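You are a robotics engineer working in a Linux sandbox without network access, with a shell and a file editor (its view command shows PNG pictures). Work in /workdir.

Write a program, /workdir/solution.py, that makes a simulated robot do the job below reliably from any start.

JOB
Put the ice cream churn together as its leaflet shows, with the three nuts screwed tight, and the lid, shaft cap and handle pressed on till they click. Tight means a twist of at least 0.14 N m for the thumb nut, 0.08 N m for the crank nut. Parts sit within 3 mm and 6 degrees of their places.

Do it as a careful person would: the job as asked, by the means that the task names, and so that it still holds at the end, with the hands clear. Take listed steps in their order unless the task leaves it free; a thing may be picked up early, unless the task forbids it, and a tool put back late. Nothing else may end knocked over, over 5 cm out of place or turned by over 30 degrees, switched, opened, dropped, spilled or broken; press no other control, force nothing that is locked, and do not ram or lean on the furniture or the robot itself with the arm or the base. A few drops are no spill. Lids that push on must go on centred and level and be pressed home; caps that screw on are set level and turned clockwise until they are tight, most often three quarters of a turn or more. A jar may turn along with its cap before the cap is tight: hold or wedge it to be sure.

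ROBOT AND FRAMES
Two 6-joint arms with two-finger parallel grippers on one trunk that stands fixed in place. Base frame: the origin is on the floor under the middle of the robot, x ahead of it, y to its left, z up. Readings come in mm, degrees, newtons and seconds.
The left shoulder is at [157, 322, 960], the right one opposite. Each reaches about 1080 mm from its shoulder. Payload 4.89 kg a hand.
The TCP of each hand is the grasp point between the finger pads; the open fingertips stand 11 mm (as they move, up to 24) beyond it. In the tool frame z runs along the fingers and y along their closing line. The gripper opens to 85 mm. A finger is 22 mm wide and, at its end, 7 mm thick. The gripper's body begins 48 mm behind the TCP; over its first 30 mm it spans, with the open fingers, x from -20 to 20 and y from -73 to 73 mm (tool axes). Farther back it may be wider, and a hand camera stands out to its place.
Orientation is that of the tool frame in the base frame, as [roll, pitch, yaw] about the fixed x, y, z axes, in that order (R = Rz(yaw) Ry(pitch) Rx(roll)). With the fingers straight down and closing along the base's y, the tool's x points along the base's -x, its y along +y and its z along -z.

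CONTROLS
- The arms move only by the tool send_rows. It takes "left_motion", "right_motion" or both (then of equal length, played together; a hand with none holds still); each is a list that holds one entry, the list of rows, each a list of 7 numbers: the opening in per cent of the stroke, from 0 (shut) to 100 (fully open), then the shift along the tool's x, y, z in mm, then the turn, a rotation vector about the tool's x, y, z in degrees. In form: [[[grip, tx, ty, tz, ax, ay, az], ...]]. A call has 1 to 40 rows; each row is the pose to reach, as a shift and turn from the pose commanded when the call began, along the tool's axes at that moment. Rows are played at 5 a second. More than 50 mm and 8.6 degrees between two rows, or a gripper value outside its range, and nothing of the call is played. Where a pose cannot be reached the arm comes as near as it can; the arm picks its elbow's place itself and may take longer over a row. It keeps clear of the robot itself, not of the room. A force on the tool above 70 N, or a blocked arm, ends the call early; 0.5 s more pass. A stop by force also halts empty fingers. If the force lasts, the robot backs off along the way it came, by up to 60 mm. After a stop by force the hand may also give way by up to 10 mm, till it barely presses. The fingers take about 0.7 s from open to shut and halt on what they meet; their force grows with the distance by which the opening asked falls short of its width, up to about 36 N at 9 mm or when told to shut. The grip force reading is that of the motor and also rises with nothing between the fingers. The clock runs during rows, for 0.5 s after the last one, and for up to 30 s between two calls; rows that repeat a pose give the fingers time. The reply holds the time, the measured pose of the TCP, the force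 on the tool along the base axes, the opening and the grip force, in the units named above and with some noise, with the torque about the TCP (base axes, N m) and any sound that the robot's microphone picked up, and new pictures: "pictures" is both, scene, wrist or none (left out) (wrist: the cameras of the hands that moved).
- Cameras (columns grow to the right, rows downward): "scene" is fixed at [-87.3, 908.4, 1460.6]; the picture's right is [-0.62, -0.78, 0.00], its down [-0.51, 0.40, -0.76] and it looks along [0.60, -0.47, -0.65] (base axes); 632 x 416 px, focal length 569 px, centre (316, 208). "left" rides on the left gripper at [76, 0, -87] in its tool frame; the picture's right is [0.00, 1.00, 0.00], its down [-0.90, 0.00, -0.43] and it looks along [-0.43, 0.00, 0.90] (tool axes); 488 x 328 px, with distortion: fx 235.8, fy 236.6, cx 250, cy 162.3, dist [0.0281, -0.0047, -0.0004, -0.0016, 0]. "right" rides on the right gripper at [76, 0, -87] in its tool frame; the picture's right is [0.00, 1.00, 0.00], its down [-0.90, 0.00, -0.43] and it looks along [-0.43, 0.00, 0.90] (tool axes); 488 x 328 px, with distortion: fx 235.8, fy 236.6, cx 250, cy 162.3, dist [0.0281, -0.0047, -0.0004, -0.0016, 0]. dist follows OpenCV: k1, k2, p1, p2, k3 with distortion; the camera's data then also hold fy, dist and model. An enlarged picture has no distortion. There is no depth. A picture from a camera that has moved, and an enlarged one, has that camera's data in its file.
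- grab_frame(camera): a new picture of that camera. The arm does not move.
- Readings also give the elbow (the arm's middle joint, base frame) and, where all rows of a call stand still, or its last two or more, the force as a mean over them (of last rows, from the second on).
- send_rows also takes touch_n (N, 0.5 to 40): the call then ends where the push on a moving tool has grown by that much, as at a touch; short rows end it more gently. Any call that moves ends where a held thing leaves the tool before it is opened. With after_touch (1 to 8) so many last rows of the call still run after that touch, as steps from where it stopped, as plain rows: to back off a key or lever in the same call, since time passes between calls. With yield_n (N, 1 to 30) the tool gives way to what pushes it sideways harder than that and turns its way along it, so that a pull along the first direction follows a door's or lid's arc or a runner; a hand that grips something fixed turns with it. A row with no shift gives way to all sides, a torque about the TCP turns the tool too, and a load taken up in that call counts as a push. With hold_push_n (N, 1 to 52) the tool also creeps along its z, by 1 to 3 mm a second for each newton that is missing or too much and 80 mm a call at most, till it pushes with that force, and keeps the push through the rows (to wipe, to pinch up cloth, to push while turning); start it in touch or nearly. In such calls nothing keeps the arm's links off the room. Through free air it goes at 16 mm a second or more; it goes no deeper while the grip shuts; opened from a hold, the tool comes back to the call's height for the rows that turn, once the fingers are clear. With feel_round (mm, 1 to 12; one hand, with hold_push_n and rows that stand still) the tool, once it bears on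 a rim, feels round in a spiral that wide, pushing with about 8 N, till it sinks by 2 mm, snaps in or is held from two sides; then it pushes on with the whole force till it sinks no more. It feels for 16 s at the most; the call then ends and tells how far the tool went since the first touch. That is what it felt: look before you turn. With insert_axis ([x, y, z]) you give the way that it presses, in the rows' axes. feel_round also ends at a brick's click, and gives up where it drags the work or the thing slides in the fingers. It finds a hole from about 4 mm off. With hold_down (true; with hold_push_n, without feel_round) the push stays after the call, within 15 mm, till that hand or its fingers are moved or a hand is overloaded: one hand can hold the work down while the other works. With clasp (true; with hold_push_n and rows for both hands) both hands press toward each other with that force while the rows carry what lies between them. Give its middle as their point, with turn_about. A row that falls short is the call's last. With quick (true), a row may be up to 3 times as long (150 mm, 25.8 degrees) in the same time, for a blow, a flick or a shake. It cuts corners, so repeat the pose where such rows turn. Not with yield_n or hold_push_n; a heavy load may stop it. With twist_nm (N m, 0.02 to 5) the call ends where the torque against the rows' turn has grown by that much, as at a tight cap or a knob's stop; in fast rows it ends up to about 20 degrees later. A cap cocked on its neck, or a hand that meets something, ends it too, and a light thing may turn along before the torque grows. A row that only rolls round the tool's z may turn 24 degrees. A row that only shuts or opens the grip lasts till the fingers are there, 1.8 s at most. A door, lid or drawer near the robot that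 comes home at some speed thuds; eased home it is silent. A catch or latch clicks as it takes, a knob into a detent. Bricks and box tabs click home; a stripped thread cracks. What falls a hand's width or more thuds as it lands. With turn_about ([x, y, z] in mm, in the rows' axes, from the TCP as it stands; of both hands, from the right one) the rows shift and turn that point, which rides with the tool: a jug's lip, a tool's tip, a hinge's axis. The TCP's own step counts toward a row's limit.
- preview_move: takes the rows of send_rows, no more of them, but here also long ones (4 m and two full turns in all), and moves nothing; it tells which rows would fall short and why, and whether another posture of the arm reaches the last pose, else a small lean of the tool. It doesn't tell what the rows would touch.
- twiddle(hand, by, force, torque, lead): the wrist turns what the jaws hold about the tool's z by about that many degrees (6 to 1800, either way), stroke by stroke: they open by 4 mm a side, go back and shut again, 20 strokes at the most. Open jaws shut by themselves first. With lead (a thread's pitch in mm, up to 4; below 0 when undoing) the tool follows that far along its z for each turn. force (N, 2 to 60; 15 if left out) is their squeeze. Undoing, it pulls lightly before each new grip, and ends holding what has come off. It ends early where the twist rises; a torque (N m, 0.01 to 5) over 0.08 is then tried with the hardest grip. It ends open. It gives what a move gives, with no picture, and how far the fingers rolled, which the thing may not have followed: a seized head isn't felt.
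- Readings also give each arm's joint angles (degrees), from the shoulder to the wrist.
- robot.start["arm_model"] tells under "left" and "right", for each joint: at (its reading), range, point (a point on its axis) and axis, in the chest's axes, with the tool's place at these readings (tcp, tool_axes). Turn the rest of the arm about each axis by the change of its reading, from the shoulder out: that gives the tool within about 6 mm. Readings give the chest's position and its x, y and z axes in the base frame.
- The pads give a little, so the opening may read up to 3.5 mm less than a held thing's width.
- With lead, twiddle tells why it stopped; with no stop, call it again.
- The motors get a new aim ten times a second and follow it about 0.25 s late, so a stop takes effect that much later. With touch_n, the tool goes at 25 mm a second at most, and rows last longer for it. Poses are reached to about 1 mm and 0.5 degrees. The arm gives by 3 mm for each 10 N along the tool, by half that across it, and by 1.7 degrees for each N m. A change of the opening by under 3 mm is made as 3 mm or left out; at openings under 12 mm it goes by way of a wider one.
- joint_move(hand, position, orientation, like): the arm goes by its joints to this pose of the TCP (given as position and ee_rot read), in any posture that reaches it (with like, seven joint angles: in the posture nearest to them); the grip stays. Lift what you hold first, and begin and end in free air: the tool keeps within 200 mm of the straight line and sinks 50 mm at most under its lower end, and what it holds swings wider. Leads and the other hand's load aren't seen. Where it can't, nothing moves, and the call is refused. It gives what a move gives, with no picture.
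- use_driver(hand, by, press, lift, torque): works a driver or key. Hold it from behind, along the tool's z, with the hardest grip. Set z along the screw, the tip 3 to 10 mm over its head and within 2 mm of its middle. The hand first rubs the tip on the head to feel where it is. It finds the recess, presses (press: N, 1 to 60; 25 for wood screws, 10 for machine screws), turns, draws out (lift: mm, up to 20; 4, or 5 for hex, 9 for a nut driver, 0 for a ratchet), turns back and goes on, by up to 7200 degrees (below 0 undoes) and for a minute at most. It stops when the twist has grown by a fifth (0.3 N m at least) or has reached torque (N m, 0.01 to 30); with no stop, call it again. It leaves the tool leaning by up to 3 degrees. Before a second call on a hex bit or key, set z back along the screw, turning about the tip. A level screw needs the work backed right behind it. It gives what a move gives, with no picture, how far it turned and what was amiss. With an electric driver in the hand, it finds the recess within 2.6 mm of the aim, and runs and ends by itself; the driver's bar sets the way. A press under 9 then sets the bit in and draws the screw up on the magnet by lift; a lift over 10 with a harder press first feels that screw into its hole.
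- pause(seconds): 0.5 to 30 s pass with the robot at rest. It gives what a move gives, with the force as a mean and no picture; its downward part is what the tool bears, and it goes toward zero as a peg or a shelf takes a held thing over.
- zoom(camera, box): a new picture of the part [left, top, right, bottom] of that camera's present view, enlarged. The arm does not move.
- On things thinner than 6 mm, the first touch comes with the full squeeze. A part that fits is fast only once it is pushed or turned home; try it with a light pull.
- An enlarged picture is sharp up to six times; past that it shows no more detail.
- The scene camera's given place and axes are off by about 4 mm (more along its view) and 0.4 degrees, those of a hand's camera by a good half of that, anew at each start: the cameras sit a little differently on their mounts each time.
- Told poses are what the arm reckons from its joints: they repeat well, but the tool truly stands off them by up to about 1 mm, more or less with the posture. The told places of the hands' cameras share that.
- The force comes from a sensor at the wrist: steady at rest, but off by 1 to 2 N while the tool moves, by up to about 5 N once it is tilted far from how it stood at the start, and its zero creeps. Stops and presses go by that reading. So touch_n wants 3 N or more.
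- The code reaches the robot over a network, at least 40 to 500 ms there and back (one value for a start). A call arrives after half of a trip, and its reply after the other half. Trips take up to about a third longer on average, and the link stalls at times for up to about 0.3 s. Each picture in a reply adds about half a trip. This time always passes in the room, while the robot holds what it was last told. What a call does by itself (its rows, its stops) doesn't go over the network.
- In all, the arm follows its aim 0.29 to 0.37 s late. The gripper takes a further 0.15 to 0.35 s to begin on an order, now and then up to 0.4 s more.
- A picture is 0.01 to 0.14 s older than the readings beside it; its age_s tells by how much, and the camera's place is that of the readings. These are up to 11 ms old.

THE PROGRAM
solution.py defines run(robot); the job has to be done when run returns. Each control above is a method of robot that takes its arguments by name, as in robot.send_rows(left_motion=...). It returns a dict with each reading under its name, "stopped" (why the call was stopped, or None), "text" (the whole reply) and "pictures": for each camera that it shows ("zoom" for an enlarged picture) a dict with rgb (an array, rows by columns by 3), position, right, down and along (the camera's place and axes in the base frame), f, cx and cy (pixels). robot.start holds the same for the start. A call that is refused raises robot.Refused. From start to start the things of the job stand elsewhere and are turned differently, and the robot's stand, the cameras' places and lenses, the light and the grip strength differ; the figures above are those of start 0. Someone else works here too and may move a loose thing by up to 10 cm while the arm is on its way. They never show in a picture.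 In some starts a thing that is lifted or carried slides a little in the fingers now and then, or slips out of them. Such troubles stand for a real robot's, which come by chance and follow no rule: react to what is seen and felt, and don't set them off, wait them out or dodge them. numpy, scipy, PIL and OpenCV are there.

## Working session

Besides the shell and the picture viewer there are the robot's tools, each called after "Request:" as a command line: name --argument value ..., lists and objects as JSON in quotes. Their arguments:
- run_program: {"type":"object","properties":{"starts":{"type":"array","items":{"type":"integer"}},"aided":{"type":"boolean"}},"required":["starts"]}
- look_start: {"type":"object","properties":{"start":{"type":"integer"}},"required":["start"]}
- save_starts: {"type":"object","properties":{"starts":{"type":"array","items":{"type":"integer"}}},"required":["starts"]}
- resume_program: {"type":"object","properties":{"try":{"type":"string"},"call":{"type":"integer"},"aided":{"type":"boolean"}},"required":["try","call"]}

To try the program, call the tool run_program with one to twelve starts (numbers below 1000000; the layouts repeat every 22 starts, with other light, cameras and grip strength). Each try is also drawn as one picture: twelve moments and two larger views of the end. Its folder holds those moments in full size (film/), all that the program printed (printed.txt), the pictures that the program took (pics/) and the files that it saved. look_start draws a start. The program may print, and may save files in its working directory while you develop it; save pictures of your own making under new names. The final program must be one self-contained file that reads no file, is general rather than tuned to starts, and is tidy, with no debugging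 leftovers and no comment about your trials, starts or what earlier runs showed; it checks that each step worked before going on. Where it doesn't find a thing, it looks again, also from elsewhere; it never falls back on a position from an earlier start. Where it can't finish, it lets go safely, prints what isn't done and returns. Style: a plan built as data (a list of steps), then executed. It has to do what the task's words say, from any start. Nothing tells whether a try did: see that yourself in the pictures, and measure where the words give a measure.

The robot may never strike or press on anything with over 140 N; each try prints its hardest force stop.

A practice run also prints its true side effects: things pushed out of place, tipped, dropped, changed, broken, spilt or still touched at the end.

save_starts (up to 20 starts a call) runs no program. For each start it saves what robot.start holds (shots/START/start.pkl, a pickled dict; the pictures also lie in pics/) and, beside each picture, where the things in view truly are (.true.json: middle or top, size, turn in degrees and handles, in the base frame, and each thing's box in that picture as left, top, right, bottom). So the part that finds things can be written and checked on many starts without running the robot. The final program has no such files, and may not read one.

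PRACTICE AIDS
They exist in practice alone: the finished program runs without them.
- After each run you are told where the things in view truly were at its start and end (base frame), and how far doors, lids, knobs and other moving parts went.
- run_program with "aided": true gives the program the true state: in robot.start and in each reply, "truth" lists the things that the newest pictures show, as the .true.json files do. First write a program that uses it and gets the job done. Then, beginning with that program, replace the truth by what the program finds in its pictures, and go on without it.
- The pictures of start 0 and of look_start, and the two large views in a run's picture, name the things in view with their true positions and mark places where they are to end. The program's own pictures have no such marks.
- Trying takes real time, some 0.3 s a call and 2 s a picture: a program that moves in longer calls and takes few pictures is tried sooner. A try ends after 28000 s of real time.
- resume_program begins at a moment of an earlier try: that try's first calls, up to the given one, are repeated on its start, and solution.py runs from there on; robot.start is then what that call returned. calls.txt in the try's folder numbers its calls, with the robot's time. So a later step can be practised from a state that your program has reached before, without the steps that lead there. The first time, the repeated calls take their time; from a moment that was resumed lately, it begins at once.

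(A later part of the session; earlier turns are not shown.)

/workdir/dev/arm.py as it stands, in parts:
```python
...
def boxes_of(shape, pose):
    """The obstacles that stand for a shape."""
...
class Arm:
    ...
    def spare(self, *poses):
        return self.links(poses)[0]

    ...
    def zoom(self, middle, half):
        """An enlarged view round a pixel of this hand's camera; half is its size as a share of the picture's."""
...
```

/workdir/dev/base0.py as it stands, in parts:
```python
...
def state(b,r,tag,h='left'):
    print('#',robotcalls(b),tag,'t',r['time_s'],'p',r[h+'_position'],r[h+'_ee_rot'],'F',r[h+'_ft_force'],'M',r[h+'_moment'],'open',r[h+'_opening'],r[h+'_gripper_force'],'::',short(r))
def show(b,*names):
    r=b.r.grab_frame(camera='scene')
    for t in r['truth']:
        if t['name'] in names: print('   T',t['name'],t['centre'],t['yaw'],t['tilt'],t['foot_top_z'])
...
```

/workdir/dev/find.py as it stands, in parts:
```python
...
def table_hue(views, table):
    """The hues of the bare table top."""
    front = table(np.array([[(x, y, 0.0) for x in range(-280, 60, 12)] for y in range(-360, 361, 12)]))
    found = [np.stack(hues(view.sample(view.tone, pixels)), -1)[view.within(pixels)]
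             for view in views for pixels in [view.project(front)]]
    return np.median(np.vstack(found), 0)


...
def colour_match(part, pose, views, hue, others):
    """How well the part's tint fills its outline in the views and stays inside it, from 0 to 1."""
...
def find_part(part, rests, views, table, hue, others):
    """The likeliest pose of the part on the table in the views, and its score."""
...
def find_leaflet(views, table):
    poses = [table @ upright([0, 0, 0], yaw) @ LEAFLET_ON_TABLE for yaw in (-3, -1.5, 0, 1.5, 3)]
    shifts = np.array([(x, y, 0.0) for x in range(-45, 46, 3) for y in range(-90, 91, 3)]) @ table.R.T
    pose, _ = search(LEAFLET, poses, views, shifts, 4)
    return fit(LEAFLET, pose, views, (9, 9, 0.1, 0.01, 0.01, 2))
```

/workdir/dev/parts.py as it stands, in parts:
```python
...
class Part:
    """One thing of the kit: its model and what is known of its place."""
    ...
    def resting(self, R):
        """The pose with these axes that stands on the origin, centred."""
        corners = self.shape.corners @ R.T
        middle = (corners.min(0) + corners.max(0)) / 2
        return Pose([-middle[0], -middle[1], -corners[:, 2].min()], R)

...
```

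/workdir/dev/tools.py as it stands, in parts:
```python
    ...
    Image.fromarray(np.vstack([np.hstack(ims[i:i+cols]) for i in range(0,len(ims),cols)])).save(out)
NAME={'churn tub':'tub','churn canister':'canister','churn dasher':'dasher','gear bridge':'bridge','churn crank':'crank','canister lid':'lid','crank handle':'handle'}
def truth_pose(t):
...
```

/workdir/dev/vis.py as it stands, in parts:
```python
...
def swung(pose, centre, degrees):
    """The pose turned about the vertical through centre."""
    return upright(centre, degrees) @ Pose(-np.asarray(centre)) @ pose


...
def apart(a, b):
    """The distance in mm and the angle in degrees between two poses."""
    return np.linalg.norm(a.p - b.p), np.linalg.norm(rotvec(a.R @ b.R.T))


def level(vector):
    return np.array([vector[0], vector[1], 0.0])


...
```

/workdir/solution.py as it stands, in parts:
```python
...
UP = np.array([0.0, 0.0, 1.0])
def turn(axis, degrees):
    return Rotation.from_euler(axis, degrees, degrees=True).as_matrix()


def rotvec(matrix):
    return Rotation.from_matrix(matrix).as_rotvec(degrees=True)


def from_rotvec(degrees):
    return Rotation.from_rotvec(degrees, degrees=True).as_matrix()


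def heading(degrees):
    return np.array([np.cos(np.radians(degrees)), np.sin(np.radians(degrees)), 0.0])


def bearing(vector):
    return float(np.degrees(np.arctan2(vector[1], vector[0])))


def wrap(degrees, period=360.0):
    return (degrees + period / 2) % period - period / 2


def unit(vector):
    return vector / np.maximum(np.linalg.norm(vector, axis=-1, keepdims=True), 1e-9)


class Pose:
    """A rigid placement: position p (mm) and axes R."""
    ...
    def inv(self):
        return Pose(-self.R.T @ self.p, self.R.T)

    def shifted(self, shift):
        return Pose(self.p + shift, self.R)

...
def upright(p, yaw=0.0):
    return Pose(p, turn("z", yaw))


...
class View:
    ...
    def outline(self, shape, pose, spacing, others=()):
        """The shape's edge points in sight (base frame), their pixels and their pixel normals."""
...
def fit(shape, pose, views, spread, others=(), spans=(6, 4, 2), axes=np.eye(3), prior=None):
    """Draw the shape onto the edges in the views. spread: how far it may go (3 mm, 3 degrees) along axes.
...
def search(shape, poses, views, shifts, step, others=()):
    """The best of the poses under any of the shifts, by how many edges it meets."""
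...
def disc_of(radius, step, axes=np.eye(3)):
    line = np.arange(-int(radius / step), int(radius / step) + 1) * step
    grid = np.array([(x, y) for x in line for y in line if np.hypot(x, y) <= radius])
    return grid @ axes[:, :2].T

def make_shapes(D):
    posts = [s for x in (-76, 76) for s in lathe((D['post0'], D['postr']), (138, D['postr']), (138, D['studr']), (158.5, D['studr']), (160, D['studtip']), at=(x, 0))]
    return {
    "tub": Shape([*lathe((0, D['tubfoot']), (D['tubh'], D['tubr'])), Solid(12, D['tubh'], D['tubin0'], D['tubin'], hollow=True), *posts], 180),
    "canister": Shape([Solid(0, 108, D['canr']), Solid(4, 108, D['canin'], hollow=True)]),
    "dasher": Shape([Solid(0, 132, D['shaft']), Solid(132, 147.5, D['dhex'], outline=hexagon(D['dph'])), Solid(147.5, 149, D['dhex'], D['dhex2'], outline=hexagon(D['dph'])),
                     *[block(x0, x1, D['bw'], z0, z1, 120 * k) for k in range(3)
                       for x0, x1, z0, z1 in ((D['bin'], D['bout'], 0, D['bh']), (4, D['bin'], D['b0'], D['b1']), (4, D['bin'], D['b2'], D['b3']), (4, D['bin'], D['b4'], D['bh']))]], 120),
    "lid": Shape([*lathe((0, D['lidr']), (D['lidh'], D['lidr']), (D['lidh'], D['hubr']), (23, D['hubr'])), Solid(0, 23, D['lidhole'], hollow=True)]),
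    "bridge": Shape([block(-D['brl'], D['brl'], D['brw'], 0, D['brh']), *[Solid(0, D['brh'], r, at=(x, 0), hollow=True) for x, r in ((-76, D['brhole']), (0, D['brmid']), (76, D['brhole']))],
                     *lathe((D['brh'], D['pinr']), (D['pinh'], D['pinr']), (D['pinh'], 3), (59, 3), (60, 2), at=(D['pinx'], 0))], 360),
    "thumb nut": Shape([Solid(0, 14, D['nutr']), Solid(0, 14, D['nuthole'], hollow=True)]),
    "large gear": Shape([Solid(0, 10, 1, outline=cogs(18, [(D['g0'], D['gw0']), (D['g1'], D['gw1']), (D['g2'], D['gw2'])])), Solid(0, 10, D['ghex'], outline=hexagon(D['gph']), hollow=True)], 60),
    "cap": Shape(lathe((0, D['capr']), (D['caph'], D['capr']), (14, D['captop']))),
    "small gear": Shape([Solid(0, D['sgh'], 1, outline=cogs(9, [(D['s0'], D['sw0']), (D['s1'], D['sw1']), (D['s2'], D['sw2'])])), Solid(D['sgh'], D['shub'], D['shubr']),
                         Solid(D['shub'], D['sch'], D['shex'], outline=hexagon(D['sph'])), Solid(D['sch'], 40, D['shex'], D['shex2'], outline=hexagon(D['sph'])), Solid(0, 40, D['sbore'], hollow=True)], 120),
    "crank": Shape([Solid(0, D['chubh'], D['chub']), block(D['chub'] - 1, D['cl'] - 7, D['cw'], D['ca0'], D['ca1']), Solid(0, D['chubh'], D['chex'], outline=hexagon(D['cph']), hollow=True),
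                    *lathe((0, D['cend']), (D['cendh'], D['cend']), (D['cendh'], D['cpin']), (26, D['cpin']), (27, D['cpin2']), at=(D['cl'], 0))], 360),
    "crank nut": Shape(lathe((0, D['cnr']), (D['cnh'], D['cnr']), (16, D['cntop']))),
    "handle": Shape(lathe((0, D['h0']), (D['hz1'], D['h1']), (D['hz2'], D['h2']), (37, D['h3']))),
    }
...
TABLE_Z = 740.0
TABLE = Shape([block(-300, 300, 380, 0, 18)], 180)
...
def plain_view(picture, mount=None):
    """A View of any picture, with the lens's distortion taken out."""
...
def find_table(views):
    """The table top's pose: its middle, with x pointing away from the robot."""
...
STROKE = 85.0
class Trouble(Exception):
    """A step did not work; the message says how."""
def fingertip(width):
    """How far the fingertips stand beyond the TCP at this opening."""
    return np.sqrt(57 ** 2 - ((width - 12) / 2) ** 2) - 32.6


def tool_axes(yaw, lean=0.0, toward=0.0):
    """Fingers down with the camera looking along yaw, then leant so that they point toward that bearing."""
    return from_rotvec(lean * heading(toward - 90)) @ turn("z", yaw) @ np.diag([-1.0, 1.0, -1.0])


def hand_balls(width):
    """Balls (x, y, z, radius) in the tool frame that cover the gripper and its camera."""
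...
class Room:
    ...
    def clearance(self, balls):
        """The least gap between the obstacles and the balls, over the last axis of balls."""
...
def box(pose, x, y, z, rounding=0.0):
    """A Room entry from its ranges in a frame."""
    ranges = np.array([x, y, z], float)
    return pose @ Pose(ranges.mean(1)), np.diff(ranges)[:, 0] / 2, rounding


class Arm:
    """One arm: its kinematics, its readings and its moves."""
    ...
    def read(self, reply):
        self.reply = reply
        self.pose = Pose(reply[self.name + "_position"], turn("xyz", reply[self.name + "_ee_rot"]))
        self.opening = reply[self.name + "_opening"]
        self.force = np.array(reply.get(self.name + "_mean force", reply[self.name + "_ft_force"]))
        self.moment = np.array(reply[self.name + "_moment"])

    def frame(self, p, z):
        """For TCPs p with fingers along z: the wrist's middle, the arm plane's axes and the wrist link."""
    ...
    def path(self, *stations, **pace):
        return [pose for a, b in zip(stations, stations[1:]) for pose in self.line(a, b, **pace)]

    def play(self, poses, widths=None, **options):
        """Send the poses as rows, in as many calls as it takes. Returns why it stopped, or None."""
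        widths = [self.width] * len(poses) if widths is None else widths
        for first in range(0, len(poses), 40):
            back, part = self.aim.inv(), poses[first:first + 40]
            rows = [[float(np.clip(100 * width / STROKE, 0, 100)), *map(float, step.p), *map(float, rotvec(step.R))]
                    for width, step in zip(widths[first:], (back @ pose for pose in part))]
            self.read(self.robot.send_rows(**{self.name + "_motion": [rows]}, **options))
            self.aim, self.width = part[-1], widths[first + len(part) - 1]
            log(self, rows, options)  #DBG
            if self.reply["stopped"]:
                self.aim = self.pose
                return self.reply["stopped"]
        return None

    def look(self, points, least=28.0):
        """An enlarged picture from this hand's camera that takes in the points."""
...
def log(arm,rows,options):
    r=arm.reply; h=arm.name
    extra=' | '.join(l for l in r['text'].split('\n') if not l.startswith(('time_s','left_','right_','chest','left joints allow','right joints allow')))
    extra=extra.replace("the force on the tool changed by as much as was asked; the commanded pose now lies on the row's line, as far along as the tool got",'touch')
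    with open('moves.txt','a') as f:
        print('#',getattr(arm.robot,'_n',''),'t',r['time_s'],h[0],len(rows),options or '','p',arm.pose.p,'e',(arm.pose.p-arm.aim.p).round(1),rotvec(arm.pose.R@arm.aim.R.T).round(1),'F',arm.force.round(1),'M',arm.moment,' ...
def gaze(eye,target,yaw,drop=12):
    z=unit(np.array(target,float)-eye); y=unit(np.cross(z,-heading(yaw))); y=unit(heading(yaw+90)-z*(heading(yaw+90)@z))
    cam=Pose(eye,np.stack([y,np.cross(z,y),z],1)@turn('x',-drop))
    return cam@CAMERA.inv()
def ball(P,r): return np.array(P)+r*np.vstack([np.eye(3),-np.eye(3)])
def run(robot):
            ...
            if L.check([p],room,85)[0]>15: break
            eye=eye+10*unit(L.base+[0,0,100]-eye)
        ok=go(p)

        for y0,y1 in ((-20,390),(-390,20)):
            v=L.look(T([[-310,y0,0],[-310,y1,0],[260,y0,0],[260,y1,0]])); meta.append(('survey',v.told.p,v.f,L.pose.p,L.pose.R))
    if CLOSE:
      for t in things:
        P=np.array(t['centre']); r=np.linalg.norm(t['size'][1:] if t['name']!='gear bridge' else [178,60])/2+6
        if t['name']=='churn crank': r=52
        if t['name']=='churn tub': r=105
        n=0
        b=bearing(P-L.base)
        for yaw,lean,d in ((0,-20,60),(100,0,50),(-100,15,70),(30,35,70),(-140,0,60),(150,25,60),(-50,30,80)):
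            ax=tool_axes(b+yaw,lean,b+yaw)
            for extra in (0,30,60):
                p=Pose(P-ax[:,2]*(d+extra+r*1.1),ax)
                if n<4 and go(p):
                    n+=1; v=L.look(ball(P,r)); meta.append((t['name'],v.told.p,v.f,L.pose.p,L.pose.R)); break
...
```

View /workdir/tmp/a.png

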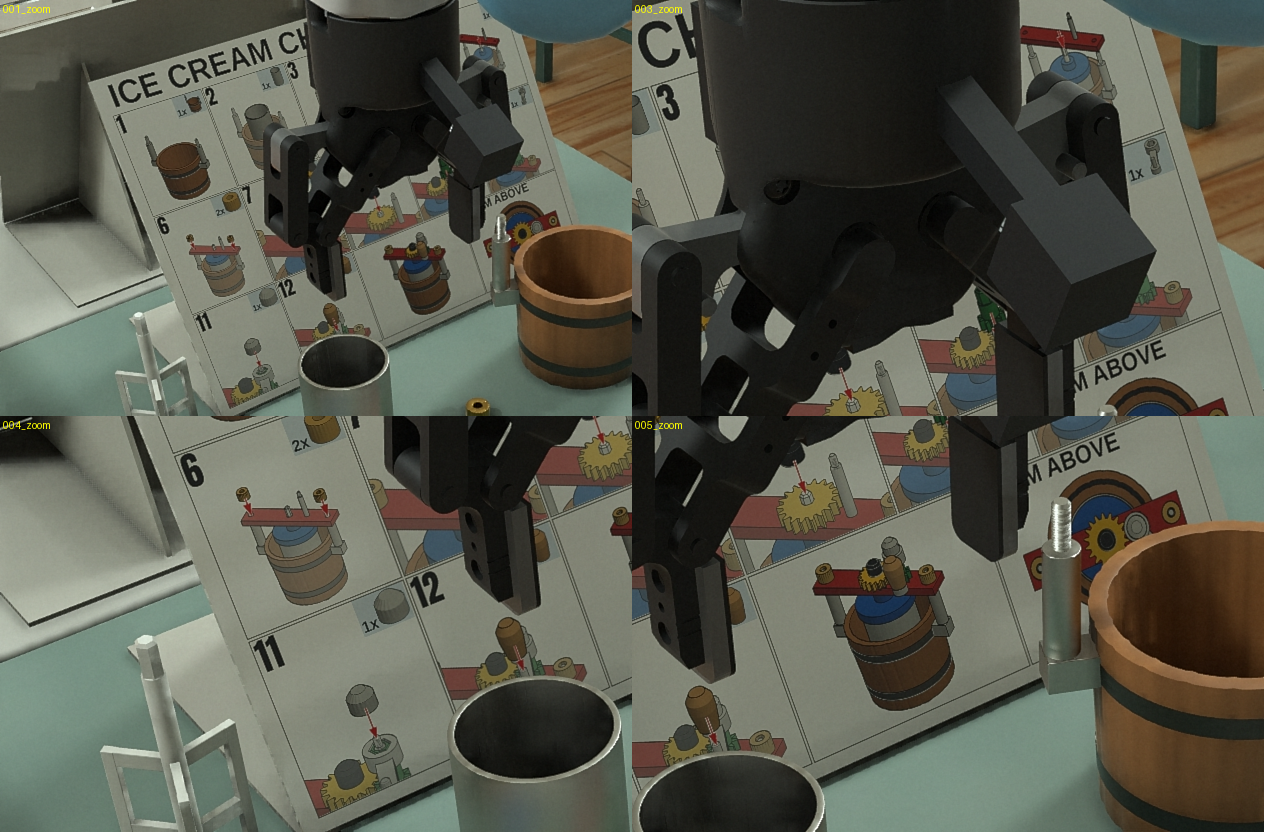

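```bash
cd /workdir; cat > dev/job.py <<'EOF'


# ---------------------------------------------------------------- the plan

def any_way(parts):
    return np.arange(0.0, 360.0, 15.0)


def across_tub(parts):
    return parts["tub"].pose.yaw + np.array([0.0, 180.0])


def on_shaft(parts):
    return parts["dasher"].pose.yaw + np.arange(30.0, 390.0, 60.0)


def in_mesh(parts):
    """The small gear's yaws that put a gap of it against the large gear's nearest tooth."""
    line = parts["bridge"].pose.yaw
    return line + 180 - 1.8 * wrap(parts["large gear"].pose.yaw - line, 20) + np.arange(18.0, 378.0, 36.0)


def over_tub(parts):
    """The crank's yaws that keep its end over the tub's foot, where a push cannot tip the churn."""
    yaws = parts["small gear"].pose.yaw + np.arange(30.0, 390.0, 60.0)
    return yaws[np.abs(wrap(yaws - parts["bridge"].pose.yaw - 180)) < 42]


class Step(NamedTuple):
    part: str
    onto: str
    seat: tuple  # of the part's foot, in the frame of the part that it goes onto
    entry: float  # how far over its seat the part first meets the work
    finish: str = "set"  # or "press" or "screw"
    yaws: object = any_way
    beside: str = ""  # a second part that it has to fit
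    pitch: float = 0.0
    twist: float = 0.0


PLAN = [
    Step("canister", "tub", (0, 0, 12), 88),
    Step("dasher", "canister", (0, 0, 4), 104),
    Step("lid", "canister", (0, 0, 101), 52, "press", beside="dasher"),
    Step("bridge", "tub", (0, 0, 138), 27, yaws=across_tub, beside="dasher"),
    Step("first thumb nut", "tub", (76, 0, 147.6), 12.4, "screw", pitch=1.25, twist=0.14),
    Step("second thumb nut", "tub", (-76, 0, 147.6), 12.4, "screw", pitch=1.25, twist=0.14),
    Step("large gear", "dasher", (0, 0, 132), 17, yaws=on_shaft),
    Step("shaft cap", "large gear", (0, 0, 10), 7, "press"),
    Step("small gear", "bridge", (35, 0, 9.7), 50, yaws=in_mesh, beside="large gear"),
    Step("crank", "small gear", (0, 0, 26), 24, yaws=over_tub),
    Step("crank nut", "bridge", (35, 0, 50), 9.5, "screw", pitch=1.0, twist=0.08),
    Step("handle", "crank", (66, 0, 8.8), 18, "press"),
]


# ---------------------------------------------------------------- the workplace

SEARCH_ORDER = ("tub", "bridge", "lid", "large gear", "small gear", "handle", "first thumb nut", "second thumb nut",
                "canister", "dasher", "shaft cap", "crank", "crank nut")
TRANSIT_Z = TABLE_Z + 180
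MARGIN = 12.0


class Scene:
    """What is known of the table and the things on it, and the moves and looks that keep it known."""

    def __init__(self, robot):
        self.arm, self.helper = Arm(robot, "left"), Arm(robot, "right")
        self.parts = {name: Part(name) for name in SEARCH_ORDER}
        self.tub = self.parts["tub"]
        self.table = find_table([plain_view(picture) for picture in robot.start["pictures"].values()])
        self.leaflet, self.hue = self.table @ LEAFLET_ON_TABLE, None
        self.held, self.hold = None, None  # the part in the hand, and its pose in the tool frame

    def things(self, *without):
        """Shapes and poses of all that is known, but for some parts."""
        if self.held:
            self.held.pose = self.arm.pose @ self.hold
        return [(LEAFLET, self.leaflet)] + [(part.shape, part.pose) for part in self.parts.values()
                                            if part.pose and part not in without]

    def obstacles(self, *without, sunk=0.0):
        """The furniture and the parts that are not in the hand; sunk lowers the table top."""
        boxes = [box(self.table, (-300, 300), (-380, 380), (-60, -sunk)), box(self.table, (-30, 900), (365, 1200), (-30, 175)),
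                 box(self.leaflet, (0, 100), (-225, 225), (0, 310))]
        for part in self.parts.values():
            if part.pose and part is not self.held and part not in without:
                boxes += boxes_of(part.shape, part.pose)
        return boxes

    def load(self):
        """Points on the held part, in the tool frame."""
        return self.hold(self.held.shape.corners) if self.held else None

    def free(self, pose):
        return self.arm.gap([pose], self.obstacles(), self.arm.width, self.load())

    def raised(self, pose, floor):
        """The pose lifted till hand and load are over the floor, and drawn in till it is within reach."""
        points = hand_balls(self.arm.width)
        lowest = (pose(points[:, :3])[:, 2] - points[:, 3]).min()
        if self.held:
            lowest = min(lowest, pose(self.load())[:, 2].min())
        pose = pose.shifted(UP * max(0.0, floor - lowest))
        for _ in range(25):
            if self.arm.spare(pose) > 8:
                break
            pose = pose.shifted(10 * unit(level(self.arm.base - pose.p)))
        return pose

    def route(self, start, goal):
        """Stations of a clear way, or None. Longer ways go over the top of all that may stand on the table."""
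        need = min(MARGIN, self.free(start) - 1, self.free(goal) - 1)
        ways = [[start, goal]] if np.linalg.norm(level(goal.p - start.p)) < 90 else []
        ways += [[start, self.raised(start, TRANSIT_Z + lift), self.raised(goal, TRANSIT_Z + lift), goal]
                 for lift in (0, 30, 60, 100, 150)]
        boxes, load = self.obstacles(), self.load()
        for way in ways:
            if self.arm.gap(self.arm.path(*way, step=12), boxes, self.arm.width, load) >= max(need, -1):
                return [way[0]] + [b for a, b in zip(way, way[1:]) if max(apart(a, b)) > 0.01]
        return None

    def go(self, goal, first=None):
        """Move through free air, if need be by way of a first pose that is reached in a straight line."""
        arm = self.arm
        way = self.route(first or arm.aim, goal)
        if way is None:
            raise Trouble("no clear way for the arm")
        poses = arm.path(*([arm.aim] if first else []), *way, step=60 if self.held else 100, swing=20, eased=True)
        stopped = arm.play([*poses, goal], quick=True)
        arm.aim = arm.pose
        if stopped:
            raise Trouble(f"the arm was stopped on its way ({stopped})")

    def survey_views(self, eyes):
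        """Overlapping enlarged views of the table from places given in its frame."""
        views = []
        for x, y, z in eyes:
            pose = self.raised(gaze(self.table([x, y, z]), self.table([-110, 0.75 * y, 0]), self.table.yaw, 0), TRANSIT_Z)
            if self.route(self.arm.aim, pose):
                self.go(pose)
                views += [self.arm.zoom(np.array([u, v]), 0.28) for u in (0.28, 0.72) for v in (0.28, 0.72)]
        return views

    def survey(self):
        """Find the table's edges, the leaflet and every part."""
        views = self.survey_views([(-220, 230, 480), (-220, 0, 480), (-220, -230, 480)])
        top, _ = fit(TABLE, self.table.shifted(-18 * UP), views, (12, 12, 0.1, 0.01, 0.01, 1.5), spans=(14, 8, 4))
        self.table = top.shifted(18 * UP)
        self.hue, self.leaflet = table_hue(views, self.table), find_leaflet(views, self.table)[0]
        for part in self.parts.values():
            self.pick_out(part, part.rests[:1], views)
        note("survey", self.table.p, self.table.yaw, self.table.inv()(self.leaflet.p))  #DBG

    def pick_out(self, part, rests, views):
        """Look for a loose part in the views; tells whether it is there."""
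        pose, score = find_part(part, rests, views, self.table, self.hue, self.things(part, *self.riders(part)))
        note("pick_out", part.name, score, pose and pose.p, pose and pose.yaw)  #DBG
        if score > 0.45:
            self.relocate(part, pose)
        return score > 0.45

    def riders(self, part):
        return [other for other in self.parts.values() if other.mounted] if part is self.tub else []

    def relocate(self, part, pose):
        """Note a part's new pose; what is mounted goes along with the tub."""
        for rider in self.riders(part):
            rider.pose = pose @ part.pose.inv() @ rider.pose
        part.pose = pose

    def hunt(self, part):
        """Look for a part that is not where it was thought to be: nearby first, then from all over."""
        rounds = [[(-220, 230, 480), (-220, 0, 480), (-220, -230, 480)], [(-60, -300, 400), (-330, 0, 350), (-60, 260, 400)]]
        if part.pose:
            x, y, _ = self.table.inv()(part.middle)
            rounds.insert(0, [(x - 110, y, 400)])
        for eyes in rounds:
            views = self.survey_views(eyes)
            if self.pick_out(part, part.rests, views):
                return
        raise Trouble(f"the {part.name} is nowhere to be seen")

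    def calibrate(self):
        """Learn how the hand camera sits, from views of the tub from several sides."""
        arm, centre, views = self.arm, self.tub.pose([0, 0, 100]), []
        outward = bearing(centre - arm.base)
        for yaw, side, height in ((90, 60, 230), (0, 150, 200), (0, -30, 290), (-90, 90, 220), (-170, 40, 240), (170, 110, 260),
                                  (45, 120, 240), (-45, 120, 240)):
            pose = gaze(centre + UP * height - side * heading(outward + yaw), centre, outward + yaw, -8)
            if len(views) < 5 and self.free(pose) > MARGIN and self.route(arm.aim, pose):
                self.go(pose)
                views.append(arm.look(self.tub.pose(self.tub.shape.corners * [1.1, 1.1, 1.05])))
        mount, pose, misfit = calibrate(self.tub.shape, self.tub.pose, views)
        quality = fit(self.tub.shape, pose, views, (0.1,) * 6, spans=(2,))[1]
        note("calibrate", len(views), mount.p, rotvec(mount.R), pose.p, pose.yaw, misfit, quality)  #DBG
        if len(views) < 3 or misfit > 1 or quality < 0.5:
            return False
        arm.mount, self.tub.pose = mount, pose
        return True

    def sight(self, hover, *subjects):
        """Go to hover by way of a place beside it. For each set of points, views from both places."""
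        stations = [hover]
        for shift in ((-65, 0, 0), (-55, 0, -25), (-35, 45, -10), (-35, -45, -10), (0, 55, -10), (0, -55, -10), (50, 0, -20)):
            if self.free(hover @ Pose(shift)) > min(MARGIN, self.free(hover)) - 2:
                stations.insert(0, hover @ Pose(shift))
                break
        views = []
        for station in stations:
            self.go(station)
            views.append([self.arm.look(points) for points in subjects])
            for view in views[-1] if self.held else ():
                view.blockers.append((self.held.shape, view.tool @ self.hold))
        return [list(column) for column in zip(*views)]

    def measure(self, part, views, reach, turning, spread):
        """Fit a part near its known pose; returns the pose and its quality in the worst view."""
        others = self.things(part, self.held)
        turning = min(turning, part.shape.period / 2) if part.pose.tilt < 20 else turning
        poses = [swung(part.pose, part.middle, angle) for angle in np.arange(-(turning // 3), turning // 3 + 1) * 3]
        pose, _ = search(part.shape, poses, views, disc_of(reach, 1.0), 1.5, others)
        pose, _ = fit(part.shape, pose, views, (*spread[:5], spread[5] if turning else 0.01), others)
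        quality = min(fit(part.shape, pose, [view], (0.1,) * 6, others, (2,))[1] for view in views)
        note("measure", part.name, quality, pose.p, pose.yaw, pose.tilt, "moved", pose.p - part.pose.p, wrap(pose.yaw - part.pose.yaw), truth(self, part))  #DBG
        show(part, pose, views, others)  #DBG
        return pose, quality


# ---------------------------------------------------------------- handling

def grasps(part, leans):
    """Tool poses, in the part's frame, that close the fingers on a level line across it."""
    grip, up = part.grip, part.pose.R[2]
    lines = grip.lines
    if abs(up[2]) < 0.9:
        across = (bearing(up) + 90, bearing(up) - 90)
        lines = [line for line in across if np.abs(wrap(np.array(grip.lines) - line)).min() < 11]
    for line in lines:
        for lean in leans:
            R = turn("z", line - 90) @ turn("y", lean) @ np.diag([-1.0, 1.0, -1.0])
            if up @ R[:, 2] < -0.45:
                contact = np.array([np.clip(-15 * up @ R[:, 0], -5, 5), 0, fingertip(grip.width) - grip.depth])
                tool = Pose(UP * grip.height + heading(line) * grip.aside - R @ contact, R)
                tips = (part.pose @ tool)([[x, 0, fingertip(grip.width)] for x in (-11, 11)])
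                yield tool.shifted(up * max(0.0, TABLE_Z + 2 - tips[:, 2].min()))


class Fitter(Scene):
    """Takes the parts and puts them together."""

    def open_width(self, part):
        return min(STROKE, part.grip.width + 18)

    def approach(self, goal, part):
        """The poses from a hover down to a grasp."""
        return [goal @ Pose([0, 0, -back]) for back in (55, 40, 25, 12, 0)]

    def grasp_room(self, part, goal):
        """How much room the hand has to take or leave a part on the table, up to what is of use."""
        poses = [*self.approach(goal, part), goal.shifted(25 * UP)]
        gap = self.arm.gap(poses, self.obstacles(part, sunk=10), self.open_width(part))
        return min(gap, 10.0, self.arm.spare(*poses))

    def seats(self, step):
        place = self.parts[step.onto].pose(step.seat)
        return [upright(place, yaw) for yaw in step.yaws(self.parts)]

    def seat_room(self, step, goal):
        """How much room the hand has over a seat, up to what is of use."""
        part = self.parts[step.part]
        poses = [goal.shifted(UP * rise) for rise in np.linspace(5, step.entry + 22, 5)]
        gap = self.arm.gap(poses, self.obstacles(part), min(STROKE, part.grip.width + 9))
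        return min(gap, 6.0, self.arm.spare(*poses) / 2)

    def best_seat(self, step, hold, roll):
        """The seat that suits this hold best, coming from this roll of the wrist, and its merit."""
        def merit(seat):
            goal = seat @ hold.inv()
            room = self.seat_room(step, goal)
            inward = unit(level(self.arm.base - self.tub.pose.p)) @ seat.R[:, 0] if step.part == "bridge" else 0
            return room + inward - abs(self.arm.roll(goal) - roll) / 300 if room > 1 else -np.inf
        return max(((seat, merit(seat)) for seat in self.seats(step)), key=lambda pair: pair[1])

    def direct_grasp(self, step, part):
        """The best grasp from straight above that also serves to mount the part, or None."""
        best, now = (-np.inf, None), self.arm.roll(self.arm.aim)
        for tool in grasps(part, [0]) if part.pose.tilt < 10 else ():
            goal = part.pose @ tool
            room, roll = self.grasp_room(part, goal), self.arm.roll(goal)
            merit = room - abs(roll - now) / 300 - abs(roll) / 200
            if room > 2 and merit + 7 > best[0]:
                best = max(best, (merit + self.best_seat(step, tool.inv(), roll)[1], tool), key=lambda pair: pair[0])
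        return best[1]

    def spots(self, part):
        """Free places on the table within easy reach, the best first."""
        boxes, rated = self.obstacles(part)[1:], []
        for x in range(-250, 20, 30):
            for y in range(-330, 331, 30):
                spot = self.table([x, y, 0])
                balls = np.array([[*(spot + UP * z), part.shape.size * 0.5 + z / 2] for z in (10, 60, 110, 160)])
                span = np.linalg.norm(level(spot - self.arm.base))
                if 420 < span < 800:
                    rated.append((min(clearance(boxes, balls), 35) - np.linalg.norm(spot - part.middle) / 40, spot))
        return [spot for _, spot in sorted(rated, key=lambda pair: -pair[0])]

    def shunt_plan(self, part, spots):
        """A grasp, and a pose on the table in which the part stands upright, or nearer to that, within easy reach."""
        tilt = part.pose.tilt
        picks = []
        for tool in grasps(part, range(-180, 180, 10)):
            goal = part.pose @ tool
            room = self.grasp_room(part, goal)
            if room > 2:
                picks.append((room, tool))
        options = []
        for room, tool in picks:
            goal = part.pose @ tool
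            for rest in part.rests:
                if rest.tilt < max(tilt - 30, 1):
                    for sign in (-1, 1):
                        R = from_rotvec(goal.R[:, 1] * sign * (tilt - rest.tilt)) @ part.pose.R
                        leans = [180 - Pose(R=axes @ tool.R).tilt for axes in (part.pose.R, R)]
                        if abs(Pose(R=R).tilt - rest.tilt) < 3 and max(leans) < 62:
                            options.append((room - max(leans) / 6 - rest.tilt / 5, tool, part.resting(R)))
        for _, tool, stance in sorted(options, key=lambda option: -option[0])[:30]:
            roll = self.arm.roll(part.pose @ tool)
            for spot in spots[:6]:
                places = [upright(spot, yaw) @ stance for yaw in range(0, 360, 20)]
                merits = [self.grasp_room(part, place @ tool) - abs(self.arm.roll(place @ tool) - roll) / 100 for place in places]
                if max(merits) > 6:
                    return tool, places[int(np.argmax(merits))]
        raise Trouble(f"the {part.name} cannot be taken where it lies")

    def locate(self, part, tool):
        """Look at a loose part from over a grasp. Tells whether it lies as the grasp was planned."""
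        arm, before = self.arm, part.pose
        if abs(arm.width - self.open_width(part)) > 1:
            arm.grip(self.open_width(part))
        hover = self.approach(part.pose @ tool, part)[0]
        (views,) = self.sight(hover, ball(part.middle, part.shape.size + 8))
        pose, quality = self.measure(part, views, 8, 15, (4, 4, 1.0, 0.01, 0.01, 5))
        if quality < 0.4 or colour_match(part, pose, views, self.hue, self.things(part)) < 0.15:
            self.hunt(part)
            return False
        part.pose = pose
        return apart(pose @ tool, before @ tool)[0] < 6 or self.grasp_room(part, pose @ tool) > 2

    def take(self, part, tool):
        """Close the fingers on a part that has just been located."""
        arm, goal = self.arm, part.pose @ tool
        way = self.approach(goal, part)
        if arm.play(arm.path(arm.aim, way[1], goal, step=5, swing=5), touch_n=5):
            self.back_off()
            raise Trouble(f"the fingers met something on their way to the {part.name}")
        arm.grip(0)
        hold = arm.pose.inv() @ part.pose
        note("take", part.name, arm.opening, hold.p - tool.inv().p, truth(self, part))  #DBG
        if not -4.5 < arm.opening - part.grip.width < 2:
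            arm.grip(self.open_width(part))
            self.back_off()
            raise Trouble(f"the fingers missed the {part.name}")
        hold.p[1] += tool.inv()(UP * part.grip.height)[1] - hold(UP * part.grip.height)[1]
        self.held, self.hold, arm.width = part, hold, 0.0
        arm.play(arm.line(arm.aim, arm.aim.shifted(25 * UP), step=10))
        self.check_hold()

    def back_off(self, by=55):
        arm = self.arm
        arm.play(arm.line(arm.aim, arm.aim @ Pose([0, 0, -by]), step=25, eased=True))
        arm.aim = arm.pose

    def check_hold(self):
        """Look at the part in the hand and note how it sits."""
        arm, part = self.arm, self.held
        if arm.opening < part.grip.width - 5:
            self.held = None
            raise Trouble(f"the {part.name} slipped out of the fingers")
        view = arm.look((arm.pose @ self.hold)(ball(part.shape.centre, part.shape.size + 5)))
        pose, spin = view.tool @ self.hold, 2.0 if part.shape.period else 0.01
        firm, quality = fit(part.shape, pose, [view], (0.3, 0.3, 0.5, 0.3, 0.5, spin), axes=view.tool.R)
        slid, slid_quality = fit(part.shape, pose, [view], (4, 0.3, 4, 0.3, 5, spin), spans=(20, 12, 6, 4, 2), axes=view.tool.R)
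        note("hold", part.name, *[(round(q, 2), (view.tool.inv() @ p).p - self.hold.p, rotvec((view.tool.inv() @ p).R @ self.hold.R.T)) for p, q in ((firm, quality), (slid, slid_quality))])  #DBG
        show(part, firm, [view], ())  #DBG
        self.hold = view.tool.inv() @ (slid if slid_quality > quality + 0.1 else firm)

    def let_go(self, widen=9):
        part = self.held
        part.pose, self.held = self.arm.pose @ self.hold, None
        self.arm.grip(min(STROKE, part.grip.width + widen))

    def lower(self, goal, touch=4.0, step=2.5):
        """Go straight to a pose unless the hand meets something first. Returns how far over it the tool is."""
        arm = self.arm
        distance = np.linalg.norm(goal.p - arm.aim.p)
        arm.play(arm.line(arm.aim, goal, step=max(step, distance / 39), swing=3), touch_n=touch)
        return arm.pose.p[2] - goal.p[2]

    def set_down(self, place):
        """Stand the held part on the table."""
        self.go((place @ self.hold.inv()).shifted(25 * UP))
        self.check_hold()
        part = self.held
        self.lower((place @ self.hold.inv()).shifted(-2 * UP))
        self.let_go(18)
        part.pose = place
        self.back_off()

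    def fetch(self, step, part):
        """Get the part into the hand, upright and held from above."""
        for _ in range(8):
            if part.pose is None:
                self.hunt(part)
            tool, place = self.direct_grasp(step, part), None
            if tool is None:
                tool, place = self.shunt_plan(part, self.spots(part))
            if self.locate(part, tool):
                self.take(part, tool)
                if place is None:
                    return
                self.set_down(place)
        raise Trouble(f"the {part.name} could not be taken")

    def aim_at_seat(self, step):
        """Bring the held part over its seat and measure the work there. Returns the seat."""
        arm = self.arm
        for _ in range(4):
            seat, merit = self.best_seat(step, self.hold, arm.roll(arm.aim))
            if merit == -np.inf:
                raise Trouble(f"the hand cannot get at the seat of the {step.part}")
            hover = (seat @ self.hold.inv()).shifted(UP * (step.entry + 22))
            near = [self.parts[name] for name in (step.onto, step.beside) if name and name != "tub"]
            subjects = [self.tub.pose(self.tub.shape.corners * [1.1, 1.1, 1.05])]
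            if near:
                subjects.append(ball(seat.p + UP * step.entry / 2, max(30, self.held.shape.size + 8)))
            views = self.sight(hover, *subjects)
            pose, quality = self.measure(self.tub, views[0], 8, 6, (4, 4, 0.7, 0.01, 0.01, 3))
            if quality < 0.4:
                self.hunt(self.tub)
                continue
            self.relocate(self.tub, pose)
            for part in near:
                leaning = 1.0 if part.kind == "dasher" else 0.01
                pose, quality = self.measure(part, views[1], 2, 12, (1, 1, 0.2, leaning, leaning, 5))
                if quality > 0.3:
                    part.pose = pose
            self.check_hold()
            return min(self.seats(step), key=lambda other: abs(wrap(other.yaw - seat.yaw)))
        raise Trouble("the tub cannot be made out")

    def insert(self, step, seat):
        """Lower the held part onto its seat, feeling about where it catches."""
        arm, goal = self.arm, seat @ self.hold.inv()
        rest = {"set": 1.2, "press": 4.5, "screw": step.entry - 2.5}[step.finish]
        entry = goal.shifted(UP * step.entry)
        if step.part == "lid":
            entry = entry.shifted(level(self.parts["dasher"].pose([0, 0, 149]) - seat.p))
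        for rise in (11, 4):
            arm.play(arm.line(arm.aim, entry.shifted(UP * rise), step=8, swing=5))
            arm.aim = arm.pose
        left = self.lower(entry.shifted(-UP * min(6, step.entry + 2)), step=1.5) + step.entry - min(6, step.entry + 2)
        offsets = [radius * heading(angle) for radius in (0, 1.2, 2.4) for angle in range(0, 360, 60 if radius else 360)]
        for k, offset in enumerate(offsets):
            spin = (0, 4, -4)[k % 3] if step.yaws not in (any_way, across_tub) else 0
            aim = swung(goal, seat.p, spin).shifted(offset)
            if k:
                arm.play(arm.path(arm.aim, arm.aim.shifted(1.5 * UP), aim.shifted(UP * (left + 1.5))))
            left = self.lower(aim.shifted(-2 * UP)) - 2
            note("insert", step.part, k, left, arm.force, truth(self, self.held))  #DBG
            if left < rest:
                return left
        raise Trouble(f"the {step.part} does not go onto its seat")

    def press(self, step, seat):
        """Push the held part down, harder and harder, till it clicks."""
        arm = self.arm
        start, arm.sounds = arm.pose.p[2], ""
        for force in (12, 20, 28, 36, 44, 52):
            arm.play(arm.line(arm.aim, arm.aim.shifted(-UP * max(0.5, GIVE * (force - arm.force[2]))), step=2))
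            note("press", force, start - arm.pose.p[2], arm.force, arm.sounds, truth(self, self.held))  #DBG
            if arm.sounds:
                break
        arm.play(arm.line(arm.aim, Pose([*arm.aim.p[:2], arm.pose.p[2]], arm.aim.R), step=5))
        if not arm.sounds:
            raise Trouble(f"the {step.part} did not click")

    def screw(self, step, seat, left):
        """Turn the held nut down, stroke by stroke, till it is tight."""
        arm, part = self.arm, self.held
        axis, width = (arm.pose @ self.hold).p, part.grip.width + 7
        arm.play([arm.aim.shifted(-UP)])
        for stroke in range(16):
            turn_by = arm.roll(arm.aim) + 165
            angles = np.linspace(0, turn_by, int(turn_by / 22) + 2)[1:]
            before = arm.roll(arm.pose)
            stopped = arm.play([swung(arm.aim, axis, -a).shifted(-UP * step.pitch * a / 360) for a in angles],
                               twist_nm=0.7 * step.twist, quick=True)
            left -= step.pitch * (before - arm.roll(arm.pose)) / 360
            arm.look(ball(axis, 40))  #DBG
            note("stroke", stroke, left, arm.force, arm.moment, stopped, truth(self, part), truth(self, self.tub))  #DBG
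            if stopped:
                break
            back = [swung(arm.aim, axis, a) for a in np.linspace(0, 330, 16)]
            arm.play([arm.aim, *back, back[-1], back[-1]], [width] * 18 + [0], quick=True)
        mark("tighten " + step.part, self)  #DBG
        for _ in range(12):
            arm.play([swung(arm.aim, axis, -a) for a in (2, 4, 4)])
            arm.look(ball(axis, 40))  #DBG
            note("tighten", arm.roll(arm.pose), arm.force, arm.moment, truth(self, part), truth(self, self.tub))  #DBG
            if abs(arm.moment[2]) > 1.5 * step.twist:
                break

    def mount(self, step):
        part = self.parts[step.part]
        self.fetch(step, part)
        seat = self.aim_at_seat(step)
        left = self.insert(step, seat)
        if step.finish == "press":
            self.press(step, seat)
        elif step.finish == "screw":
            self.screw(step, seat, left)
        self.let_go()
        part.pose, part.mounted = upright(seat.p, part.pose.yaw), True
        self.back_off(40)
        view = self.arm.look(ball(part.middle, part.shape.size + 8))
        self.measure(part, [view], 2, 6, (0.5, 0.5, 3, 0.01, 0.01, 3))


def run(robot):
    fitter = resumed(robot) if RESUME else Fitter(robot)  #DBG
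    if not RESUME:  #DBG
        helper = fitter.helper
        helper.play(helper.line(helper.aim, Pose([300, -680, 1120], tool_axes(-30)), step=100, swing=20, eased=True), quick=True)
        fitter.survey()
        fitter.calibrate()
    for step in PLAN:
        if not fitter.parts[step.part].mounted:
            mark(step.part, fitter)  #DBG
            fitter.mount(step)
    mark("end", fitter)  #DBG
EOF
cat > dev/dbg.py <<'EOF'


import pickle,time,base64,os
np.set_printoptions(suppress=True,precision=2,linewidth=250)
RESUME=None
T0=time.time()
def _f(v): return f'{v:.2f}' if isinstance(v,(float,np.floating)) else str(v)
def note(*a):
    with open('moves.txt','a') as f: print('>>',*map(_f,a),file=f)
def log(arm,rows,options):
    r=arm.reply; h=arm.name
    extra=' | '.join(l for l in r['text'].split('\n') if not l.startswith(('time_s','left_','right_','chest','left joints allow','right joints allow')))
    extra=extra.replace("the force on the tool changed by as much as was asked; the commanded pose now lies on the row's line, as far along as the tool got",'touch')
    with open('moves.txt','a') as f:
        print('#',getattr(arm.robot,'_n',''),'t',r['time_s'],h[0],len(rows),options or '','p',arm.pose.p,'r',round(arm.roll(arm.pose)),'e',(arm.pose.p-arm.aim.p).round(1),rotvec(arm.pose.R@arm.aim.R.T).round(1),'F',arm.force.round(1),'M',arm.moment,'w',round(arm.width,1),arm.opening,extra,file=f)
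LAST={}
def truth(scene,part):
    names={'tub':'churn tub','canister':'churn canister','dasher':'churn dasher','bridge':'gear bridge','crank':'churn crank','lid':'canister lid','handle':'crank handle'}
    l=[t for t in LAST.get('truth') or [] if t['name']==names.get(part.kind,part.kind)]
    if not l: return ''
    ref=(scene.arm.pose@scene.hold).p if part is scene.held else part.pose.p
    t=min(l,key=lambda t:np.linalg.norm(np.array(t['centre'])-ref))
    return f"TRUE{t['centre']} y{t['yaw']} t{t['tilt']} z{t['foot_top_z'][0]}"
def spy(robot):
    for name in ('zoom','send_rows','pause','twiddle','grab_frame'):
        def wrapped(*a,_f=getattr(robot,name),**k):
            r=_f(*a,**k)
            if r.get('truth'): LAST['truth']=r['truth']
            return r
        try: setattr(robot,name,wrapped)
        except Exception as e: print('spy',e)
def show(part,pose,views,others):
    ims=[]
    for v in views:
        im=v.rgb.copy()
        for u,w in v.outline(part.shape,pose,6,others)[1]: im[int(round(w)),int(round(u))]=(255,0,255); im[int(round(w)),min(int(round(u))+1,v.width-1)]=(255,0,255)
        ims.append(im[::-1,::-1,::-1])
    LAST['k']=LAST.get('k',0)+1
    cv2.imwrite(f"fit_{LAST['k']:03d}_{part.name.replace(' ','_')}.jpg",np.hstack(ims)); note('  pic',LAST['k'])
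def _enc(v): return ('P',v.p,v.R) if isinstance(v,Pose) else v
def _dec(v): return Pose(v[1],v[2]) if isinstance(v,tuple) and len(v)==3 and isinstance(v[0],str) and v[0]=='P' else v
def mark(label,s):
    if 'spied' not in LAST: LAST['spied']=1; spy(s.arm.robot)
    n=getattr(s.arm.robot,'_n',0)
    st=dict(scene={k:_enc(v) for k,v in vars(s).items() if k not in('arm','helper','parts','tub','held')},held=s.held and s.held.name,
        parts={k:{a:_enc(b) for a,b in vars(p).items() if a not in('shape','grip','rests','tint','shade')} for k,p in s.parts.items()},
        arms={a:{k:(_enc(v) if k!='lens' else dict(v,rgb=np.shape(v['rgb']))) for k,v in vars(getattr(s,a)).items() if k not in('robot','reply')} for a in('arm','helper')})
    pickle.dump(st,open(f"state_{n}.pkl",'wb')); note('=====',label,'call',n,'real',round(time.time()-T0),'cpu',round(time.process_time()))
def resumed(robot):
    st=pickle.loads(base64.b64decode(RESUME)); s=Fitter.__new__(Fitter)
    vars(s).update({k:_dec(v) for k,v in st['scene'].items()}); s.parts={}
    for k,d in st['parts'].items(): s.parts[k]=Part(k); vars(s.parts[k]).update({a:_dec(b) for a,b in d.items()})
    s.tub=s.parts['tub']; s.held=st['held'] and s.parts[st['held']]
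    for a,d in st['arms'].items():
        arm=Arm.__new__(Arm); vars(arm).update({k:_dec(v) for k,v in d.items()}); arm.lens['rgb']=np.zeros(arm.lens['rgb'],np.uint8); arm.robot=robot; arm.reply=robot.start; setattr(s,a,arm)
    return s
EOF
cat > dev/build.py <<'EOF'
"""build.py [final] [state.pkl] [extra.py]"""
import sys,base64
a=sys.argv[1:]; final='final' in a
src=''.join(open(f'/workdir/dev/{n}.py').read() for n in ['vis','parts','find','arm']+([] if final else ['dbg'])+['job'])
if final: src=''.join(l for l in src.splitlines(True) if '#DBG' not in l)
for x in a:
    if x.endswith('.pkl'): src=src.replace('RESUME=None','RESUME='+repr(base64.b64encode(open(x,'rb').read())))
    if x.endswith('.py'): src+='\n\n'+open(x).read()
compile(src,'solution.py','exec'); open('/workdir/solution.py','w').write(src); print(len(src.splitlines()),'lines')
EOF
python3 dev/build.py
```

```text
1528 lines
```

Request:
run_program --starts '[0,4]' --aided true

```text
start 0: the program crashed; ended at 539 s after 292 calls; force stops 0; side effects: churn large is still touched; picture: runs/015_start0/film.png
truly, at the start (base frame, mm): churn tub middle [596.0, 285.0, 820.0], turned -115.0 degrees; churn canister middle [602.0, 532.0, 794.0], turned 4.0 degrees; churn dasher middle [705.0, 643.0, 814.0], turned 12.0 degrees; gear bridge middle [426.0, 439.0, 770.0], turned -105.0 degrees; large gear middle [491.0, 603.0, 745.0], turned -76.0 degrees; small gear middle [522.0, 443.0, 760.0], turned -133.0 degrees; churn crank middle [405.0, 94.0, 753.0], turned -148.0 degrees; canister lid middle [482.0, 711.0, 751.0], turned 81.0 degrees; thumb nut middle [675.0, 739.0, 747.0], turned 8.0 degrees; thumb nut middle [582.0, 416.0, 747.0], turned 84.0 degrees; shaft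 cap middle [376.0, 713.0, 747.0], turned -59.0 degrees; crank nut middle [558.0, 118.0, 748.0], turned 1.0 degrees; crank handle middle [463.0, 212.0, 752.0], turned -45.0 degrees
truly, at the end (base frame, mm): churn tub middle [588.0, 245.0, 820.0], turned -136.0 degrees; churn canister middle [588.0, 245.0, 806.0], turned -44.0 degrees; churn dasher middle [583.0, 240.0, 830.0], turned -33.0 degrees; gear bridge middle [587.0, 244.0, 908.0], turned -135.0 degrees; large gear middle [587.0, 654.0, 1014.0], turned -161.0 degrees; small gear middle [522.0, 443.0, 760.0], turned -133.0 degrees; churn crank middle [405.0, 94.0, 753.0], turned -148.0 degrees; canister lid middle [588.0, 245.0, 864.0], turned 19.0 degrees; thumb nut middle [533.0, 192.0, 898.0], turned 99.0 degrees; thumb nut middle [642.0, 298.0, 895.0], turned 67.0 degrees; shaft cap middle [376.0, 713.0, 747.0], turned -59.0 degrees; crank nut middle [558.0, 118.0, 748.0], turned 1.0 degrees; crank handle middle [463.0, 212.0, 752.0], turned -45.0 degrees; churn leaflet middle [806.0, 385.0, 873.0], turned -90.0 degrees
Traceback (most recent call last):
  File "solution.py", line 1527, in run
    fitter.mount(step)
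    ~~~~~~~~~~~~^^^^^^
  File "solution.py", line 1504, in mount
    seat = self.aim_at_seat(step)
  File "solution.py", line 1427, in aim_at_seat
    self.hunt(self.tub)
    ~~~~~~~~~^^^^^^^^^^
  File "solution.py", line 1169, in hunt
    raise Trouble(f"the {part.name} is nowhere to be seen")
<run_path>.Trouble: the tub is nowhere to be seen

start 4: the program crashed; ended at 179 s after 103 calls; force stops 0; side effects: churn dasher is still touched; picture: runs/015_start4/film.png
truly, at the start (base frame, mm): churn tub middle [649.0, 5.0, 820.0], turned 138.0 degrees; churn canister middle [1016.0, 158.0, 794.0], turned -135.0 degrees; churn dasher middle [768.0, 123.0, 814.0], turned 108.0 degrees; gear bridge middle [619.0, 170.0, 770.0], turned -142.0 degrees; large gear middle [874.0, 131.0, 745.0], turned -133.0 degrees; small gear middle [518.0, 78.0, 760.0], turned -114.0 degrees; churn crank middle [500.0, -83.0, 753.0], turned -122.0 degrees; canister lid middle [909.0, 215.0, 751.0], turned 50.0 degrees; thumb nut middle [719.0, 309.0, 747.0], turned 31.0 degrees; thumb nut middle [631.0, 263.0, 747.0], turned -86.0 degrees; shaft cap middle [741.0, 226.0, 747.0], turned -24.0 degrees; crank nut middle [567.0, -202.0, 748.0], turned 108.0 degrees; crank handle middle [421.0, 19.0, 752.0], turned -131.0 degrees; churn leaflet middle [835.0, -158.0, 873.0], turned -136.0 degrees
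truly, at the end (base frame, mm): churn tub middle [649.0, 5.0, 820.0], turned 138.0 degrees; churn canister middle [649.0, 4.0, 806.0], turned -151.0 degrees; churn dasher middle [657.0, 4.0, 831.0], turned 90.0 degrees; gear bridge middle [619.0, 170.0, 770.0], turned -142.0 degrees; large gear middle [874.0, 131.0, 745.0], turned -133.0 degrees; small gear middle [518.0, 78.0, 760.0], turned -114.0 degrees; churn crank middle [500.0, -83.0, 753.0], turned -122.0 degrees; canister lid middle [909.0, 215.0, 751.0], turned 50.0 degrees; thumb nut middle [719.0, 309.0, 747.0], turned 31.0 degrees; thumb nut middle [631.0, 263.0, 747.0], turned -86.0 degrees; shaft cap middle [741.0, 226.0, 747.0], turned -24.0 degrees; crank nut middle [567.0, -202.0, 748.0], turned 108.0 degrees; crank handle middle [421.0, 19.0, 752.0], turned -131.0 degrees; churn leaflet middle [835.0, -158.0, 873.0], turned -136.0 degrees
Traceback (most recent call last):
  File "solution.py", line 1527, in run
    fitter.mount(step)
    ~~~~~~~~~~~~^^^^^^
  File "solution.py", line 1505, in mount
    left = self.insert(step, seat)
  File "solution.py", line 1460, in insert
    raise Trouble(f"the {step.part} does not go onto its seat")
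<run_path>.Trouble: the dasher does not go onto its seat
```

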